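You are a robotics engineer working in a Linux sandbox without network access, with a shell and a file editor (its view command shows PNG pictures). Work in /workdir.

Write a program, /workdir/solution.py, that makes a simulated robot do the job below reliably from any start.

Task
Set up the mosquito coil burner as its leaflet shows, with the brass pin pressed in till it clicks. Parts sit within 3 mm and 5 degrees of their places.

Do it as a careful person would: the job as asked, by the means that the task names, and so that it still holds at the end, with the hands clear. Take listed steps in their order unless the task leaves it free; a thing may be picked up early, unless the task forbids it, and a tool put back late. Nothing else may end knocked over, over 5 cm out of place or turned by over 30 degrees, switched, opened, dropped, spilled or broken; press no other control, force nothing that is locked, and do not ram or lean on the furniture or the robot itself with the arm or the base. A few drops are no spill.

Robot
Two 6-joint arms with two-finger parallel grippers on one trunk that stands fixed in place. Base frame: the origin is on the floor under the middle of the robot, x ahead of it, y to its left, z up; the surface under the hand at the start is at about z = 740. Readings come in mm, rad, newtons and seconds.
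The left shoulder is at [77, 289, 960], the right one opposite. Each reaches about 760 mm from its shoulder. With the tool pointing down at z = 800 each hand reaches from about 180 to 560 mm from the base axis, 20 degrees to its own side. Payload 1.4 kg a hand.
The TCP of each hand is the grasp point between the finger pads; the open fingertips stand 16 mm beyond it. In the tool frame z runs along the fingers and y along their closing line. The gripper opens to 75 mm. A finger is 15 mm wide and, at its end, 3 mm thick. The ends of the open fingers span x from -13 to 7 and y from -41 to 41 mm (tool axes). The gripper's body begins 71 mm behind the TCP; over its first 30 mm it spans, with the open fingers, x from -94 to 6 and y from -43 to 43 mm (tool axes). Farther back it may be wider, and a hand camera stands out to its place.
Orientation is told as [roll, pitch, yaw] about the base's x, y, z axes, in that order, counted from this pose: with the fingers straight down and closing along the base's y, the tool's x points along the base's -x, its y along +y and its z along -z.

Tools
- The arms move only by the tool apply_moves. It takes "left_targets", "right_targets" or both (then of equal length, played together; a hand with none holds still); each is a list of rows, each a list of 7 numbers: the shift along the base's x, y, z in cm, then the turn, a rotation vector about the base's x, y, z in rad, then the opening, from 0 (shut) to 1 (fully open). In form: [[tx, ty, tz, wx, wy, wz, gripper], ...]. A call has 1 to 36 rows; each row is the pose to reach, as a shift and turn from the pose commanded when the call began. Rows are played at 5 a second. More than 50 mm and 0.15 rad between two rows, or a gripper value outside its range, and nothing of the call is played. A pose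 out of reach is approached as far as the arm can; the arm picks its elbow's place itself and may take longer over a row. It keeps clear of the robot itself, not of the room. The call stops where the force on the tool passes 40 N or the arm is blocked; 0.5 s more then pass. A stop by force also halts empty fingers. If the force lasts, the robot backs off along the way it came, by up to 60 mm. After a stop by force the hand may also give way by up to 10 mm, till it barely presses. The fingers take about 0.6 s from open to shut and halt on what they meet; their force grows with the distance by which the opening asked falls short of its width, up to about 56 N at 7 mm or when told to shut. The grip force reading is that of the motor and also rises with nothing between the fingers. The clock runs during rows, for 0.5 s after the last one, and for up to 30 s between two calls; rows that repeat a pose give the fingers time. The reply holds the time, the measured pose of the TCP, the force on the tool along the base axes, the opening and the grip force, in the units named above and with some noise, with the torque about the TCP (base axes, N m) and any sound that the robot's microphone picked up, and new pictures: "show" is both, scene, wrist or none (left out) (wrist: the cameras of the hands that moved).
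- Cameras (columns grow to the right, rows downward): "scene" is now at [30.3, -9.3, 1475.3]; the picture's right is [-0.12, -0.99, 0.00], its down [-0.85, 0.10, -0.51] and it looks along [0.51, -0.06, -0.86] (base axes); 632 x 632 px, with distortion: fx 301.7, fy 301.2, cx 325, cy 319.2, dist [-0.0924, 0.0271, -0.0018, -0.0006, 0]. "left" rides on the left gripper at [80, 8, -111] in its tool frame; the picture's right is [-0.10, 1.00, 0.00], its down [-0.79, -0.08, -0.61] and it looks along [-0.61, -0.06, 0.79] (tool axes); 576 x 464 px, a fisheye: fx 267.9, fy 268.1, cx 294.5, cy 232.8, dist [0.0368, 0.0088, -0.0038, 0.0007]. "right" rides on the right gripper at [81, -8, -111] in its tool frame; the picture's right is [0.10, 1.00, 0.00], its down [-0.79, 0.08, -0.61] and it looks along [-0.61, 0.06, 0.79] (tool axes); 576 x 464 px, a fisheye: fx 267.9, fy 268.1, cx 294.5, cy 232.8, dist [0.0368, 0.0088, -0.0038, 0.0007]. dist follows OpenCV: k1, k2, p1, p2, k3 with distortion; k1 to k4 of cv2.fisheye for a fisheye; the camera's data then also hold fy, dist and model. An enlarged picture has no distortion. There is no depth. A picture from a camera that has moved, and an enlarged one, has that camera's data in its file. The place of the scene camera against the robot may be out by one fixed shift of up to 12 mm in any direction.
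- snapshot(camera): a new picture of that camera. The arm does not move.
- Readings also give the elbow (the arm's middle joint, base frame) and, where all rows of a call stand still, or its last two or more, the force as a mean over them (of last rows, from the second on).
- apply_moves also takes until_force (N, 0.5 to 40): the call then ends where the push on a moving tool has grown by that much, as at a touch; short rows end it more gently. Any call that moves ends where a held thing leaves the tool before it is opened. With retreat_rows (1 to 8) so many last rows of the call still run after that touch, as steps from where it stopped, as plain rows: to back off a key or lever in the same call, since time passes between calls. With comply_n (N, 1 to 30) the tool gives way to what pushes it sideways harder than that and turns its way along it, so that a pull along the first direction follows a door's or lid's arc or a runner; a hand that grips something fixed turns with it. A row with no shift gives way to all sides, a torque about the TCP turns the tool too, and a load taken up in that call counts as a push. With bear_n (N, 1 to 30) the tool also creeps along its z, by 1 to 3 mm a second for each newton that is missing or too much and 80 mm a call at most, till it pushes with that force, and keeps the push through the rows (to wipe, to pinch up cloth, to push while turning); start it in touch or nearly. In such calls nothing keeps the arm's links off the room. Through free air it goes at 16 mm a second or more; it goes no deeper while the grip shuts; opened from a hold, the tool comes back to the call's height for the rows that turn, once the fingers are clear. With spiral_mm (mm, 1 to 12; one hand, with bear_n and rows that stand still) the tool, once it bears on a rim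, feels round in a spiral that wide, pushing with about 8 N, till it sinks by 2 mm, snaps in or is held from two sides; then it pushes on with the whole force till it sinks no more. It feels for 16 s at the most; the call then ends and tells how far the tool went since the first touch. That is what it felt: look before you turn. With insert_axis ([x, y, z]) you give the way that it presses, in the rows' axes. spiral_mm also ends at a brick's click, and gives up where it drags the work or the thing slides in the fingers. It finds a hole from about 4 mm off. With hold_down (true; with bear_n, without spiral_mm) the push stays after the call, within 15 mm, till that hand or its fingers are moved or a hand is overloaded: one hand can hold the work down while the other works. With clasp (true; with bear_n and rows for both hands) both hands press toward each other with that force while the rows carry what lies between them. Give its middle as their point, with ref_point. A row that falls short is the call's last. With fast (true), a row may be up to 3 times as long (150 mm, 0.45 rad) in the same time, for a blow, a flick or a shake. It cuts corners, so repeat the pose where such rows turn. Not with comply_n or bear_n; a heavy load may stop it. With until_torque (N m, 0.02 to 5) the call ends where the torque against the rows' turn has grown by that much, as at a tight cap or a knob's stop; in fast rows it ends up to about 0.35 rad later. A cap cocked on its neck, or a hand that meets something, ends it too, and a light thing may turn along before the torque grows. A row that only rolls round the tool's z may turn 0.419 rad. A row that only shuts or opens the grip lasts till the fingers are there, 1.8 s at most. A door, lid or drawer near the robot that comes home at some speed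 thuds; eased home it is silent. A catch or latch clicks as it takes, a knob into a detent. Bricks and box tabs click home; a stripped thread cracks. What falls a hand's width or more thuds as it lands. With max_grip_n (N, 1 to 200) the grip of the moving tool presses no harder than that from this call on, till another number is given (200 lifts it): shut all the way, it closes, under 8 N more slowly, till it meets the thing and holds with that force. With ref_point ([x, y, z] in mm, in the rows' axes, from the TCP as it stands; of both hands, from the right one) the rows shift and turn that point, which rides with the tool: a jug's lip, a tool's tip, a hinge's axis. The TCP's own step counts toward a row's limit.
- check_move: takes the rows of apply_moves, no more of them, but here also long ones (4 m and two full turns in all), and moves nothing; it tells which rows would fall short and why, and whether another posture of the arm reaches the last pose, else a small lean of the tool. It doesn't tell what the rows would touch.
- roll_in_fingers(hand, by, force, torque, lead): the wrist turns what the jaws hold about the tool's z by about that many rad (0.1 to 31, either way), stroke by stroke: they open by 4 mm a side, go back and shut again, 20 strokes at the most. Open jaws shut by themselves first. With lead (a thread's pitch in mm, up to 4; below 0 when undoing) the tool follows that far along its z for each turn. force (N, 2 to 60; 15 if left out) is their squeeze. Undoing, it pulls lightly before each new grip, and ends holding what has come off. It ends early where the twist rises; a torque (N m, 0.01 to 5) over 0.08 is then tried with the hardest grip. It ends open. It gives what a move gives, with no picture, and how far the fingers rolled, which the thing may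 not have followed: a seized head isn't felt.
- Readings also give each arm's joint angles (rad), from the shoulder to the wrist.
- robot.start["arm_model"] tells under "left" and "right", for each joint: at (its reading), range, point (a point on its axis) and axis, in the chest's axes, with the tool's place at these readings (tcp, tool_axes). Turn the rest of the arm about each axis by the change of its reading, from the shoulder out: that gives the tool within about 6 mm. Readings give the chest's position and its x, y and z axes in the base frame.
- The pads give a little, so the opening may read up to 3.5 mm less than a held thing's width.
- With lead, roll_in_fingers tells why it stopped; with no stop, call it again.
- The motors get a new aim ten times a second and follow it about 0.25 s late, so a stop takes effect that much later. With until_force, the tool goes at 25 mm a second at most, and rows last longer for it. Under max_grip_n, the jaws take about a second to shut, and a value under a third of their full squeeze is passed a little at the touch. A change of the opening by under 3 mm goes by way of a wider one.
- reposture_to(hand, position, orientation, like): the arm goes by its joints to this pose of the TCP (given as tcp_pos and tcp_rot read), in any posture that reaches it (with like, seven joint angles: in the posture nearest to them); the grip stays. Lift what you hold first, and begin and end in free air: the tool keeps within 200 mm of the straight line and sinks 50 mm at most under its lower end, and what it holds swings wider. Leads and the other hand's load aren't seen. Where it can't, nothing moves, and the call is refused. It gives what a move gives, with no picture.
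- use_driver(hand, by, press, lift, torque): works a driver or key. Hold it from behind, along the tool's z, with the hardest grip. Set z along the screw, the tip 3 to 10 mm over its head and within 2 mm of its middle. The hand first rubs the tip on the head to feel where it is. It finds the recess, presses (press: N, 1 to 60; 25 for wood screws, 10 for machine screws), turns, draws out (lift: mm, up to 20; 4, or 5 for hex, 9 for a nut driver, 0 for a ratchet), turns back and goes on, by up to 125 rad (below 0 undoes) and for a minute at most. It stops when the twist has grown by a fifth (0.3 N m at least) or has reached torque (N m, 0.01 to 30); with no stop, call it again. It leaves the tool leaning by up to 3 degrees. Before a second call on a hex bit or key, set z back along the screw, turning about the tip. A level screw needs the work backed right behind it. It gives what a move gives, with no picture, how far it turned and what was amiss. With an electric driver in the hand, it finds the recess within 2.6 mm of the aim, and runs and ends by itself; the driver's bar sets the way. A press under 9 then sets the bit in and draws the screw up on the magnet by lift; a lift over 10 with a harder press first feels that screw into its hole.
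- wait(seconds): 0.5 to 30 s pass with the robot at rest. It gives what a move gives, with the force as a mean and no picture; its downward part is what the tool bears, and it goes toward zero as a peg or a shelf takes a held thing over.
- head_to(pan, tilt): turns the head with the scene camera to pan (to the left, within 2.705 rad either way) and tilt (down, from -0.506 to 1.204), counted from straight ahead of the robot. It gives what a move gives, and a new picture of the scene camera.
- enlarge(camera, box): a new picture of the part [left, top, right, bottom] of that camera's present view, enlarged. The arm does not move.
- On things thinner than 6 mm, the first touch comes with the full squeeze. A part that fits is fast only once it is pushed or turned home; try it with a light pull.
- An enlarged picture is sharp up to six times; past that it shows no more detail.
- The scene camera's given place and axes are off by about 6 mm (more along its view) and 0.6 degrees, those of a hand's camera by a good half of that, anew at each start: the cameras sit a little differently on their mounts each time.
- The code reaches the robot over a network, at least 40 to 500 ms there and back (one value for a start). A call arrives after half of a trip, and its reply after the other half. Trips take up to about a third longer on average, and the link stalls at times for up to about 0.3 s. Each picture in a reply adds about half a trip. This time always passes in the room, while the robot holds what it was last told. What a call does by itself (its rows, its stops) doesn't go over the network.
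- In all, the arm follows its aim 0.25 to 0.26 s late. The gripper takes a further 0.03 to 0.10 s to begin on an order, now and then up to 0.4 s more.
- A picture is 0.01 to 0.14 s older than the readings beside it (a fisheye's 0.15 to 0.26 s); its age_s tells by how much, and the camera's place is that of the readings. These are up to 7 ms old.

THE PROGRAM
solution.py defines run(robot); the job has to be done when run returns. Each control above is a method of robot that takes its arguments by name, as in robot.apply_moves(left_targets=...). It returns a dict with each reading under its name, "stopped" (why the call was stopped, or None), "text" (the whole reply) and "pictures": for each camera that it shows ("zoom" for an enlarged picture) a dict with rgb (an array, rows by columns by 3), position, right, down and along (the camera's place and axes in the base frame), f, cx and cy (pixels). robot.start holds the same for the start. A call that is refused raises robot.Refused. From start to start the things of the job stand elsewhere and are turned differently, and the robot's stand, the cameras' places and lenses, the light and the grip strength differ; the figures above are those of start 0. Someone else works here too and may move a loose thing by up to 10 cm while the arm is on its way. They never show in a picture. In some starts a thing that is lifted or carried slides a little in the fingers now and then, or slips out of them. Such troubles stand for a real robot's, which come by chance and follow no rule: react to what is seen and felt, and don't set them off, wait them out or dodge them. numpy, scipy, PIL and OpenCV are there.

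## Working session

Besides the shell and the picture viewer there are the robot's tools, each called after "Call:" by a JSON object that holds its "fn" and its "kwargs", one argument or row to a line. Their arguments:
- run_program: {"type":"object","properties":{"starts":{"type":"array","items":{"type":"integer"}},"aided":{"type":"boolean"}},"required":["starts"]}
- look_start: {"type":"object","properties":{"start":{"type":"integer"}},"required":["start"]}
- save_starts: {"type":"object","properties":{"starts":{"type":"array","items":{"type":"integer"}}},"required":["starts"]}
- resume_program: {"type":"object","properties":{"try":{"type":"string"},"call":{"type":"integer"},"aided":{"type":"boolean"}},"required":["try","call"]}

Start 0 reads:
time: 0.0
left_tcp_pos: [321.4, 95.9, 961.7]
left_tcp_rot: [0.007, -0.005, -0.002]
left_wrist_force: [0.1, -0.1, -0.2]
left_ft_torque: [0.0, -0.03, -0.01]
left_finger_gap: 75.0
left_grasp_force: 0.1
left_joint angles: [0.593, 0.37, 0.0, 1.457, 1.314, 1.58, 0.592]
left_elbow: [156.1, 235.0, 1206.1]
right_tcp_pos: [346.6, -187.3, 961.9]
right_tcp_rot: [0.011, -0.002, 0.003]
right_wrist_force: [0.2, -0.6, 0.2]
right_ft_torque: [0.0, 0.03, -0.01]
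right_finger_gap: 75.0
right_grasp_force: 0.1
right_joint angles: [0.325, 0.295, 0.0, 1.559, 1.285, 1.562, 0.321]
right_elbow: [151.2, -269.0, 1212.9]
chest position: [-0.2, -0.1, 960.0]
chest axes: [[1.0, -0.0002, 0.0], [0.0002, 1.0, 0.0], [0.0, 0.0, 1.0]]
head pan, tilt: [-0.12, 1.031]
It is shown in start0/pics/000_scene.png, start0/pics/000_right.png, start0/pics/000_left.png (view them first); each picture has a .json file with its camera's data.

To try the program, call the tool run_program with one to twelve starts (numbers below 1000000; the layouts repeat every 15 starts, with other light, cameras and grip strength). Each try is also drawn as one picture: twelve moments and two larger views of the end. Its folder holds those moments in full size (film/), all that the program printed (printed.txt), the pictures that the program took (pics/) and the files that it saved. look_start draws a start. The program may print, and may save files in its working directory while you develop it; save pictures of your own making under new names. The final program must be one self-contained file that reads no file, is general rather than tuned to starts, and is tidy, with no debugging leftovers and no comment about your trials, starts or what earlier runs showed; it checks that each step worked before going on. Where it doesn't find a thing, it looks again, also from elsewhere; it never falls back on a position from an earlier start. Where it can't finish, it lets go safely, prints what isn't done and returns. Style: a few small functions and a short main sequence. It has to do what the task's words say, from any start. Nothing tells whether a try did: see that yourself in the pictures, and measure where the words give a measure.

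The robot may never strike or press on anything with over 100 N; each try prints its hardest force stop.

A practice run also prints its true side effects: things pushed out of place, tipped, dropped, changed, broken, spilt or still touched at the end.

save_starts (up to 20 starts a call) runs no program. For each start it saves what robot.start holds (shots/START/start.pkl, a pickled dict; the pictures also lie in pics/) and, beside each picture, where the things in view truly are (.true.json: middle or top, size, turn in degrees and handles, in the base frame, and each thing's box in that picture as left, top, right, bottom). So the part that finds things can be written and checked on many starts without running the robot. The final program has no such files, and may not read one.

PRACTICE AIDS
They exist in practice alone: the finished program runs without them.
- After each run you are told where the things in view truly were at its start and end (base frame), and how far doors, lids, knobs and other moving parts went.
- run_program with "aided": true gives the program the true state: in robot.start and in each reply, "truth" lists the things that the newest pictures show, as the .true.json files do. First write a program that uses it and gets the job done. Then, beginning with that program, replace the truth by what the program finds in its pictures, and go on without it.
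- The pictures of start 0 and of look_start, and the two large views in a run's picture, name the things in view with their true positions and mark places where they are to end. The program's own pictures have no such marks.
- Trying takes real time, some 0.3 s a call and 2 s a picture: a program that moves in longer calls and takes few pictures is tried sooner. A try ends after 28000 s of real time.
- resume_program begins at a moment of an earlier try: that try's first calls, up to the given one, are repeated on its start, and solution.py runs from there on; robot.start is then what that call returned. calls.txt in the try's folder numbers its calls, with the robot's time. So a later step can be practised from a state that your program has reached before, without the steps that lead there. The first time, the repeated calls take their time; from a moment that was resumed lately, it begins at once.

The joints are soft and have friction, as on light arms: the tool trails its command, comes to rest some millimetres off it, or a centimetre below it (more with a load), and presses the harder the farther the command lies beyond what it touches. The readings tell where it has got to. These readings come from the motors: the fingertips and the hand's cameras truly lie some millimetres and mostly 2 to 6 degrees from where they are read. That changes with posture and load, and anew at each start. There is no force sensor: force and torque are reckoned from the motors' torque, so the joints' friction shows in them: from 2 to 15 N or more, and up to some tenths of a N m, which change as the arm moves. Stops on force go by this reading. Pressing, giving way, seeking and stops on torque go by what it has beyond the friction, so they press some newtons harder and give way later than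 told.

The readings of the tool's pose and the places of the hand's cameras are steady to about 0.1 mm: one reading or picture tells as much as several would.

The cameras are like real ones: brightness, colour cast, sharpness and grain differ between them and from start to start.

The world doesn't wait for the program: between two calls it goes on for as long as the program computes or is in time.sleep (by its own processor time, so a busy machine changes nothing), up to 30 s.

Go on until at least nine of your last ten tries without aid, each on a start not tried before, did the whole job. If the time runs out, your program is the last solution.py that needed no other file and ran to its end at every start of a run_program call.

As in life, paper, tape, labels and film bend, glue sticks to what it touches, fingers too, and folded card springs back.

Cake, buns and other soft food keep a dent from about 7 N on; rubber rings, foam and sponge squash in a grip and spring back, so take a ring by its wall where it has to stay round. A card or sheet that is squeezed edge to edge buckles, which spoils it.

```bash
cd /workdir; ls -laR . | head -50; cat start0/pics/*.json; nproc; free -g; python3 -c "import cv2, scipy, numpy; print(cv2.__version__, scipy.__version__, numpy.__version__)"
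```

```text
.:
total 16
drwxr-xr-x  4 agent agent 4096 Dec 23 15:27 .
drwxr-xr-x 22 root  root  4096 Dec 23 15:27 ..
drwxr-xr-x  2 agent agent 4096 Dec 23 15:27 pics
drwxr-xr-x  3 agent agent 4096 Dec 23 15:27 start0

./pics:
total 8
drwxr-xr-x 2 agent agent 4096 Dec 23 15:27 .
drwxr-xr-x 4 agent agent 4096 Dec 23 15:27 ..

./start0:
total 12
drwxr-xr-x 3 agent agent 4096 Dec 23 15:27 .
drwxr-xr-x 4 agent agent 4096 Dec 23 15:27 ..
drwxr-xr-x 2 agent agent 4096 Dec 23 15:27 pics

./start0/pics:
total 1384
drwxr-xr-x 2 agent agent   4096 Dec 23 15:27 .
drwxr-xr-x 3 agent agent   4096 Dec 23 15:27 ..
-rw-r--r-- 1 agent agent    271 Jan  1  1970 000_left.json
-rw-r--r-- 1 agent agent 348391 Jan  1  1970 000_left.png
-rw-r--r-- 1 agent agent    271 Jan  1  1970 000_right.json
-rw-r--r-- 1 agent agent 376971 Jan  1  1970 000_right.png
-rw-r--r-- 1 agent agent    275 Jan  1  1970 000_scene.json
-rw-r--r-- 1 agent agent 663134 Jan  1  1970 000_scene.png
{"position": [239.7, 103.2, 1072.2], "right": [0.0988, 0.9951, 0.0074], "down": [0.784, -0.0825, 0.6153], "along": [0.6129, -0.055, -0.7883], "f": 267.9, "cx": 294.5, "cy": 232.8, "fy": 268.1, "dist": [0.0368, 0.0088, -0.0038, 0.0007], "model": "fisheye", "age_s": 0.236}{"position": [265.6, -196.0, 1072.6], "right": [-0.1021, 0.9947, 0.0095], "down": [0.7858, 0.0748, 0.6139], "along": [0.61, 0.0702, -0.7893], "f": 267.9, "cx": 294.5, "cy": 232.8, "fy": 268.1, "dist": [0.0368, 0.0088, -0.0038, 0.0007], "model": "fisheye", "age_s": 0.224}{"position": [30.3, -9.3, 1475.3], "right": [-0.1205, -0.9927, 0.0], "down": [-0.8516, 0.1034, -0.5139], "along": [0.5101, -0.0619, -0.8579], "f": 301.7, "cx": 325.0, "cy": 319.2, "fy": 301.2, "dist": [-0.0924, 0.0271, -0.0018, -0.0006, 0], "model": "radial", "age_s": 0.111}2
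               total        used        free      shared  buff/cache   available
Mem:               3           0           3           0           0           3
Swap:              0           0           0
4.12.0 1.16.1 2.3.5
```

View /workdir/start0/pics/000_scene.png

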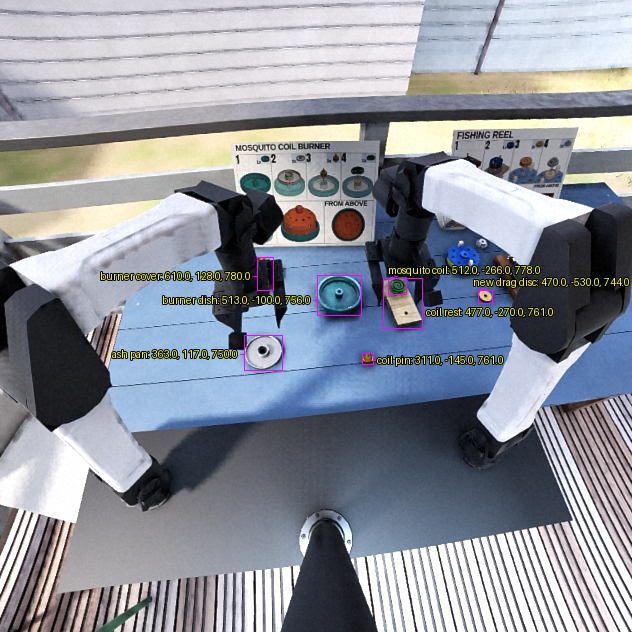

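View /workdir/start0/pics/000_right.png

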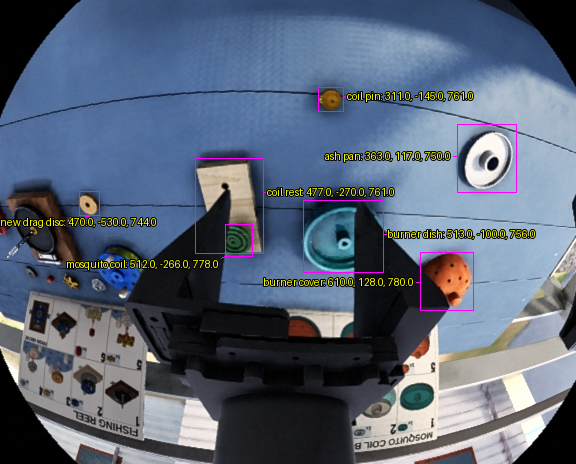

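View /workdir/start0/pics/000_left.png

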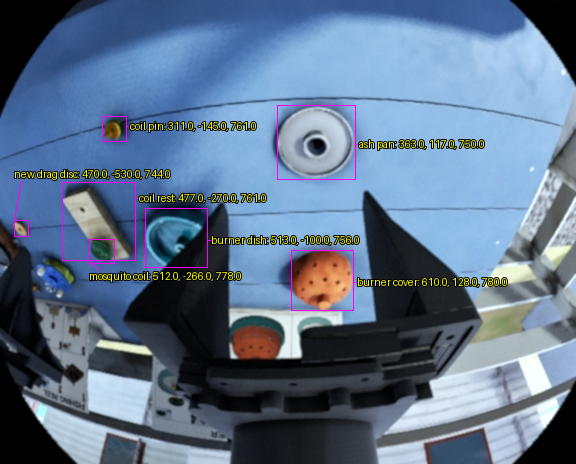

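```bash
cd /workdir; cat > solution.py <<'E'
import pickle
from PIL import Image
def run(robot):
    s = robot.start
    print({k:(v if k not in('pictures',) else list(v)) for k,v in s.items()})
    for i,b in enumerate([[228,135,388,255],[232,150,308,202],[302,150,380,202],[265,198,375,250],[305,265,375,325],[370,265,440,335],[235,325,295,380],[348,340,388,378]]):
        r = robot.enlarge(camera='scene', box=b)
        print(r['text'])
        print({k:v for k,v in r['pictures']['zoom'].items() if k!='rgb'}, r['pictures']['zoom']['rgb'].shape)
E
```

```text
(no output)
```

Call:
{"fn": "run_program", "kwargs": {
  "starts": [0],
  "aided": true
}}

```text
start 0: the program ran to its end; ended at 2 s after 8 calls; force stops 0; side effects: none; picture: runs/001_start0/film.png
truly, at the start (base frame, mm): burner dish middle [513.0, -100.0, 756.0], turned 62.0 degrees; ash pan middle [363.0, 117.0, 750.0], turned 34.0 degrees; mosquito coil middle [512.0, -266.0, 778.0], turned -83.0 degrees; burner cover middle [610.0, 128.0, 780.0], turned -76.0 degrees; coil pin middle [311.0, -145.0, 761.0], turned -12.0 degrees; coil rest middle [477.0, -270.0, 761.0], turned -83.0 degrees; new drag disc middle [470.0, -530.0, 744.0], turned -90.0 degrees
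truly, at the end (base frame, mm): burner dish middle [513.0, -100.0, 756.0], turned 62.0 degrees; ash pan middle [363.0, 117.0, 750.0], turned 34.0 degrees; mosquito coil middle [512.0, -266.0, 778.0], turned -83.0 degrees; burner cover middle [610.0, 128.0, 780.0], turned -76.0 degrees; coil pin middle [311.0, -145.0, 761.0], turned -12.0 degrees; coil rest middle [477.0, -270.0, 761.0], turned -83.0 degrees; new drag disc middle [470.0, -530.0, 744.0], turned -90.0 degrees
se, False], 'tcp': [346.9, -187.2, 1.8], 'tool_axes': [[-1.0, -0.004, -0.0013], [-0.004, 0.9999, 0.0098], [0.0013, 0.0098, -1.0]]}}}
3.81 times; it has an f, cx and cy of its own
{'position': array([  30.3,   -9.3, 1475.3]), 'right': array([-0.1203, -0.9927,  0.    ]), 'down': array([-0.8516,  0.1032, -0.5139]), 'along': array([ 0.5102, -0.0618, -0.8579]), 'f': 1149.3, 'cx': 383.3, 'cy': 803.4, 'age_s': 0.108} (632, 632, 3)
8.01 times; it has an f, cx and cy of its own
{'position': array([  30.3,   -9.3, 1475.3]), 'right': array([-0.1203, -0.9927,  0.    ]), 'down': array([-0.8516,  0.1032, -0.5139]), 'along': array([ 0.5102, -0.0618, -0.8579]), 'f': 2416.6, 'cx': 769.7, 'cy': 1492.4, 'age_s': 0.098} (632, 632, 3)
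7.88 times; it has an f, cx and cy of its own
{'position': array([  30.3,   -9.3, 1475.3]), 'right': array([-0.1203, -0.9927,  0.    ]), 'down': array([-0.8516,  0.1032, -0.5139]), 'along': array([ 0.5102, -0.0618, -0.8579]), 'f': 2376.4, 'cx': 185.3, 'cy': 1470.3, 'age_s': 0.118} (632, 632, 3)
5.65 times; it has an f, cx and cy of its own
{'position': array([  30.3,   -9.3, 1475.3]), 'right': array([-0.1203, -0.9927,  0.    ]), 'down': array([-0.8516,  0.1032, -0.5139]), 'along': array([ 0.5102, -0.0618, -0.8579]), 'f': 1705.5, 'cx': 344.6, 'cy': 861.0, 'age_s': 0.108} (632, 632, 3)
8.98 times; it has an f, cx and cy of its own
{'position': array([  30.3,   -9.3, 1475.3]), 'right': array([-0.1203, -0.9927,  0.    ]), 'down': array([-0.8516,  0.1032, -0.5139]), 'along': array([ 0.5102, -0.0618, -0.8579]), 'f': 2710.7, 'cx': 180.2, 'cy': 534.5, 'age_s': 0.118} (632, 632, 3)
8.81 times; it has an f, cx and cy of its own
{'position': array([  30.3,   -9.3, 1475.3]), 'right': array([-0.1203, -0.9927,  0.    ]), 'down': array([-0.8516,  0.1032, -0.5139]), 'along': array([ 0.5102, -0.0618, -0.8579]), 'f': 2656.8, 'cx': -397.3, 'cy': 487.5, 'age_s': 0.108} (632, 632, 3)
10.35 times; it has an f, cx and cy of its own
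{'position': array([  30.3,   -9.3, 1475.3]), 'right': array([-0.1203, -0.9927,  0.    ]), 'down': array([-0.8516,  0.1032, -0.5139]), 'along': array([ 0.5102, -0.0618, -0.8579]), 'f': 3122.3, 'cx': 942.8, 'cy': -33.3, 'age_s': 0.109} (632, 632, 3)
14.32 times; it has an f, cx and cy of its own
{'position': array([  30.3,   -9.3, 1475.3]), 'right': array([-0.1203, -0.9927,  0.    ]), 'down': array([-0.8516,  0.1032, -0.5139]), 'along': array([ 0.5102, -0.0618, -0.8579]), 'f': 4320.7, 'cx': -304.0, 'cy': -259.3, 'age_s': 0.109} (632, 632, 3)
```

Call:
{"fn": "save_starts", "kwargs": {
  "starts": [0,1,2,3,4,5,6,7,8,9,10,11,12,13,14]
}}

```text
shots/0: start.pkl, pics/000_scene.true.json, pics/000_right.true.json, pics/000_left.true.json
shots/1: start.pkl, pics/000_scene.true.json, pics/000_right.true.json, pics/000_left.true.json
shots/2: start.pkl, pics/000_scene.true.json, pics/000_right.true.json, pics/000_left.true.json
shots/3: start.pkl, pics/000_scene.true.json, pics/000_right.true.json, pics/000_left.true.json
shots/4: start.pkl, pics/000_scene.true.json, pics/000_right.true.json, pics/000_left.true.json
shots/5: start.pkl, pics/000_scene.true.json, pics/000_right.true.json, pics/000_left.true.json
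shots/6: start.pkl, pics/000_scene.true.json, pics/000_right.true.json, pics/000_left.true.json
shots/7: start.pkl, pics/000_scene.true.json, pics/000_right.true.json, pics/000_left.true.json
shots/8: start.pkl, pics/000_scene.true.json, pics/000_right.true.json, pics/000_left.true.json
shots/9: start.pkl, pics/000_scene.true.json, pics/000_right.true.json, pics/000_left.true.json
shots/10: start.pkl, pics/000_scene.true.json, pics/000_right.true.json, pics/000_left.true.json
shots/11: start.pkl, pics/000_scene.true.json, pics/000_right.true.json, pics/000_left.true.json
shots/12: start.pkl, pics/000_scene.true.json, pics/000_right.true.json, pics/000_left.true.json
shots/13: start.pkl, pics/000_scene.true.json, pics/000_right.true.json, pics/000_left.true.json
shots/14: start.pkl, pics/000_scene.true.json, pics/000_right.true.json, pics/000_left.true.json
```

```bash
cd /workdir; ls -R runs/001_start0; cat runs/001_start0/printed.txt | head -c 9000; echo; cat shots/0/pics/000_scene.true.json
```

```text
runs/001_start0:
calls.txt
film
film.png
pics
printed.txt
solution.py

runs/001_start0/film:
00_0s.png
01_0s.png
02_0s.png
03_0s.png
04_0s.png
05_0s.png
06_2s.png
07_2s.png
08_2s.png
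09_2s.png
10_2s.png
11_2s.png

runs/001_start0/pics:
000_left.json
000_left.png
000_right.json
000_right.png
000_scene.json
000_scene.png
001_zoom.json
001_zoom.png
002_zoom.json
002_zoom.png
003_zoom.json
003_zoom.png
004_zoom.json
004_zoom.png
005_zoom.json
005_zoom.png
006_zoom.json
006_zoom.png
007_zoom.json
007_zoom.png
008_zoom.json
008_zoom.png
{'stopped': None, 'text': 'time: 0.0\nleft_tcp_pos: [321.4, 95.9, 961.7]\nleft_tcp_rot: [0.007, -0.005, -0.002]\nleft_wrist_force: [0.1, -0.1, -0.2]\nleft_ft_torque: [0.0, -0.03, -0.01]\nleft_finger_gap: 75.0\nleft_grasp_force: 0.1\nleft_joint angles: [0.593, 0.37, 0.0, 1.457, 1.314, 1.58, 0.592]\nleft_elbow: [156.1, 235.0, 1206.1]\nright_tcp_pos: [346.6, -187.3, 961.9]\nright_tcp_rot: [0.011, -0.002, 0.003]\nright_wrist_force: [0.2, -0.6, 0.2]\nright_ft_torque: [0.0, 0.03, -0.01]\nright_finger_gap: 75.0\nright_grasp_force: 0.1\nright_joint angles: [0.325, 0.295, 0.0, 1.559, 1.285, 1.562, 0.321]\nright_elbow: [151.2, -269.0, 1212.9]\nchest position: [-0.2, -0.1, 960.0]\nchest axes: [[1.0, -0.0002, 0.0], [0.0002, 1.0, 0.0], [0.0, 0.0, 1.0]]\nhead pan, tilt: [-0.12, 1.031]', 'time': 0.0, 'left_tcp_pos': [321.4, 95.9, 961.7], 'left_tcp_rot': [0.007, -0.005, -0.002], 'left_wrist_force': [0.1, -0.1, -0.2], 'left_ft_torque': [0.0, -0.03, -0.01], 'left_finger_gap': 75.0, 'left_grasp_force': 0.1, 'left_joint angles': [0.593, 0.37, 0.0, 1.457, 1.314, 1.58, 0.592], 'left_elbow': [156.1, 235.0, 1206.1], 'right_tcp_pos': [346.6, -187.3, 961.9], 'right_tcp_rot': [0.011, -0.002, 0.003], 'right_wrist_force': [0.2, -0.6, 0.2], 'right_ft_torque': [0.0, 0.03, -0.01], 'right_finger_gap': 75.0, 'right_grasp_force': 0.1, 'right_joint angles': [0.325, 0.295, 0.0, 1.559, 1.285, 1.562, 0.321], 'right_elbow': [151.2, -269.0, 1212.9], 'chest position':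 [-0.2, -0.1, 960.0], 'chest axes': [[1.0, -0.0002, 0.0], [0.0002, 1.0, 0.0], [0.0, 0.0, 1.0]], 'head pan, tilt': [-0.12, 1.031], 'truth': [{'name': 'burner dish', 'centre': [513.0, -100.0, 756.0], 'size': [126.0, 126.0, 33.0], 'yaw': 62.0, 'tilt': 0, 'foot_top_z': [740.0, 773.0]}, {'name': 'ash pan', 'centre': [363.0, 117.0, 750.0], 'size': [94.0, 94.0, 20.0], 'yaw': 34.0, 'tilt': 0, 'foot_top_z': [740.0, 760.0], 'handles': [[363.0, 117.0, 753.0]]}, {'name': 'mosquito coil', 'centre': [512.0, -266.0, 778.0], 'size': [54.0, 51.0, 5.0], 'yaw': -83.0, 'tilt': 0, 'foot_top_z': [776.0, 781.0]}, {'name': 'burner cover', 'centre': [610.0, 128.0, 780.0], 'size': [110.0, 110.0, 80.0], 'yaw': -76.0, 'tilt': 0, 'foot_top_z': [740.0, 820.0], 'handles': [[610.0, 128.0, 811.0]]}, {'name': 'coil pin', 'centre': [311.0, -145.0, 761.0], 'size': [26.0, 26.0, 43.0], 'yaw': -12.0, 'tilt': 0, 'foot_top_z': [740.0, 783.0]}, {'name': 'coil rest', 'centre': [477.0, -270.0, 761.0], 'size': [70.0, 150.0, 43.0], 'yaw': -83.0, 'tilt': 0, 'foot_top_z': [740.0, 783.0]}, {'name': 'new drag disc', 'centre': [470.0, -530.0, 744.0], 'size': [38.0, 36.0, 9.0], 'yaw': -90.0, 'tilt': 0, 'foot_top_z': [740.0, 749.0]}], 'pictures': ['scene', 'right', 'left'], 'arm_model': {'left': {'at': [0.59341, 0.36931, 0.0, 1.4577, 1.31493, 1.57935, 0.59149], 'range': [[-2.58309, 3.01942], [-1.53589, 2.05949], [0.0, 0.0], [0.03491, 3.05433], [-1.53589, 1.53589], [0.03491, 3.10669], [-2.05949, 2.05949]], 'point': [[60.0, 300.0, -40.9], [76.6, 288.8, 0.0], [76.6, 288.8, 0.0], [155.6, 235.5, 246.2], [364.6, 94.5, 242.2], [397.4, 72.4, 168.2], [364.8, 94.8, 132.9]], 'axis': [[0.0, 0.0, -1.0], [0.5592, 0.829, 0.0], [0.0, 0.0, 0.0], [0.5592, 0.829, 0.0], [0.5592, 0.829, 0.0], [0.829, -0.5592, -0.0003], [-0.0046, -0.0072, 1.0]],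 'slides': [False, False, False, False, False, False, False], 'tcp': [321.4, 95.8, 1.7], 'tool_axes': [[-1.0, 0.002, -0.0045], [0.0019, 1.0, 0.0072], [0.0046, 0.0072, -1.0]]}, 'right': {'at': [0.32481, 0.29409, 0.0, 1.55858, 1.28439, 1.5619, 0.32079], 'range': [[-2.58309, 3.01942], [-1.53589, 2.05949], [0.0, 0.0], [0.03491, 3.05433], [-1.53589, 1.53589], [0.03491, 3.10669], [-2.05949, 2.05949]], 'point': [[60.0, -300.0, -40.9], [78.9, -293.6, 0.0], [78.9, -293.6, 0.0], [151.5, -269.2, 252.7], [390.3, -188.7, 242.1], [428.1, -176.1, 168.3], [390.7, -188.3, 132.8]], 'axis': [[0.0, 0.0, 1.0], [-0.3191, 0.9477, 0.0], [0.0, 0.0, 0.0], [-0.3191, 0.9477, 0.0], [-0.3191, 0.9477, 0.0], [-0.9477, -0.3191, -0.0043], [0.0013, 0.0098, -1.0]], 'slides': [False, False, False, False, False, False, False], 'tcp': [346.9, -187.2, 1.8], 'tool_axes': [[-1.0, -0.004, -0.0013], [-0.004, 0.9999, 0.0098], [0.0013, 0.0098, -1.0]]}}}
3.81 times; it has an f, cx and cy of its own
{'position': array([  30.3,   -9.3, 1475.3]), 'right': array([-0.1203, -0.9927,  0.    ]), 'down': array([-0.8516,  0.1032, -0.5139]), 'along': array([ 0.5102, -0.0618, -0.8579]), 'f': 1149.3, 'cx': 383.3, 'cy': 803.4, 'age_s': 0.108} (632, 632, 3)
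8.01 times; it has an f, cx and cy of its own
{'position': array([  30.3,   -9.3, 1475.3]), 'right': array([-0.1203, -0.9927,  0.    ]), 'down': array([-0.8516,  0.1032, -0.5139]), 'along': array([ 0.5102, -0.0618, -0.8579]), 'f': 2416.6, 'cx': 769.7, 'cy': 1492.4, 'age_s': 0.098} (632, 632, 3)
7.88 times; it has an f, cx and cy of its own
{'position': array([  30.3,   -9.3, 1475.3]), 'right': array([-0.1203, -0.9927,  0.    ]), 'down': array([-0.8516,  0.1032, -0.5139]), 'along': array([ 0.5102, -0.0618, -0.8579]), 'f': 2376.4, 'cx': 185.3, 'cy': 1470.3, 'age_s': 0.118} (632, 632, 3)
5.65 times; it has an f, cx and cy of its own
{'position': array([  30.3,   -9.3, 1475.3]), 'right': array([-0.1203, -0.9927,  0.    ]), 'down': array([-0.8516,  0.1032, -0.5139]), 'along': array([ 0.5102, -0.0618, -0.8579]), 'f': 1705.5, 'cx': 344.6, 'cy': 861.0, 'age_s': 0.108} (632, 632, 3)
8.98 times; it has an f, cx and cy of its own
{'position': array([  30.3,   -9.3, 1475.3]), 'right': array([-0.1203, -0.9927,  0.    ]), 'down': array([-0.8516,  0.1032, -0.5139]), 'along': array([ 0.5102, -0.0618, -0.8579]), 'f': 2710.7, 'cx': 180.2, 'cy': 534.5, 'age_s': 0.118} (632, 632, 3)
8.81 times; it has an f, cx and cy of its own
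{'position': array([  30.3,   -9.3, 1475.3]), 'right': array([-0.1203, -0.9927,  0.    ]), 'down': array([-0.8516,  0.1032, -0.5139]), 'along': array([ 0.5102, -0.0618, -0.8579]), 'f': 2656.8, 'cx': -397.3, 'cy': 487.5, 'age_s': 0.108} (632, 632, 3)
10.35 times; it has an f, cx and cy of its own
{'position': array([  30.3,   -9.3, 1475.3]), 'right': array([-0.1203, -0.9927,  0.    ]), 'down': array([-0.8516,  0.1032, -0.5139]), 'along': array([ 0.5102, -0.0618, -0.8579]), 'f': 3122.3, 'cx': 942.8, 'cy': -33.3, 'age_s': 0.109} (632, 632, 3)
14.32 times; it has an f, cx and cy of its own
{'position': array([  30.3,   -9.3, 1475.3]), 'right': array([-0.1203, -0.9927,  0.    ]), 'down': array([-0.8516,  0.1032, -0.5139]), 'along': array([ 0.5102, -0.0618, -0.8579]), 'f': 4320.7, 'cx': -304.0, 'cy': -259.3, 'age_s': 0.109} (632, 632, 3)

{"time_s": 0.0, "things": [{"name": "burner dish", "centre": [513.0, -100.0, 756.0], "size": [126.0, 126.0, 33.0], "yaw": 62.0, "tilt": 0, "foot_top_z": [740.0, 773.0], "box": [317, 275, 361, 315]}, {"name": "ash pan", "centre": [363.0, 117.0, 750.0], "size": [94.0, 94.0, 20.0], "yaw": 34.0, "tilt": 0, "foot_top_z": [740.0, 760.0], "handles": [[363.0, 117.0, 753.0]], "box": [244, 335, 282, 370]}, {"name": "mosquito coil", "centre": [512.0, -266.0, 778.0], "size": [54.0, 51.0, 5.0], "yaw": -83.0, "tilt": 0, "foot_top_z": [776.0, 781.0], "box": [388, 278, 406, 294]}, {"name": "burner cover", "centre": [610.0, 128.0, 780.0], "size": [110.0, 110.0, 80.0], "yaw": -76.0, "tilt": 0, "foot_top_z": [740.0, 820.0], "handles": [[610.0, 128.0, 811.0]], "box": [257, 257, 273, 290]}, {"name": "coil pin", "centre": [311.0, -145.0, 761.0], "size": [26.0, 26.0, 43.0], "yaw": -12.0, "tilt": 0, "foot_top_z": [740.0, 783.0], "box": [362, 353, 373, 364]}, {"name":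 "coil rest", "centre": [477.0, -270.0, 761.0], "size": [70.0, 150.0, 43.0], "yaw": -83.0, "tilt": 0, "foot_top_z": [740.0, 783.0], "box": [383, 278, 422, 328]}, {"name": "new drag disc", "centre": [470.0, -530.0, 744.0], "size": [38.0, 36.0, 9.0], "yaw": -90.0, "tilt": 0, "foot_top_z": [740.0, 749.0], "box": [478, 290, 492, 303]}]}
```

View /workdir/runs/001_start0/pics/001_zoom.png

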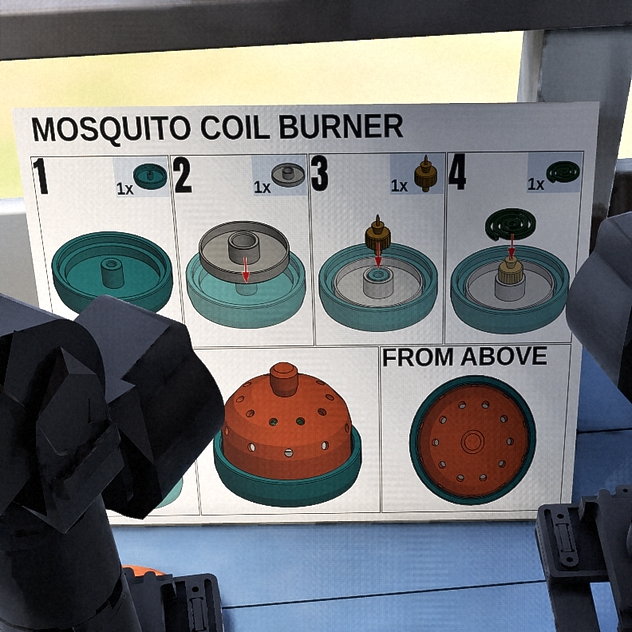

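```bash
cd /workdir; mkdir -p tmp; cat > mont.py <<'E'
import sys
from PIL import Image
def mont(files,out,cols=2,scale=1.0):
    ims=[Image.open(f).convert('RGB') for f in files]
    ims=[i.resize((int(i.width*scale),int(i.height*scale)),Image.LANCZOS) for i in ims]
    w=max(i.width for i in ims);h=max(i.height for i in ims)
    rows=(len(ims)+cols-1)//cols
    M=Image.new('RGB',(w*cols,h*rows))
    for k,i in enumerate(ims): M.paste(i,((k%cols)*w,(k//cols)*h))
    M.save(out)
if __name__=='__main__':
    mont(sys.argv[4:],sys.argv[1],int(sys.argv[2]),float(sys.argv[3]))
E
python3 mont.py tmp/a.png 2 1 runs/001_start0/pics/00[2345]_zoom.png;python3 mont.py tmp/b.png 3 0.7 runs/001_start0/pics/00[678]_zoom.png
```

```text
(no output)
```

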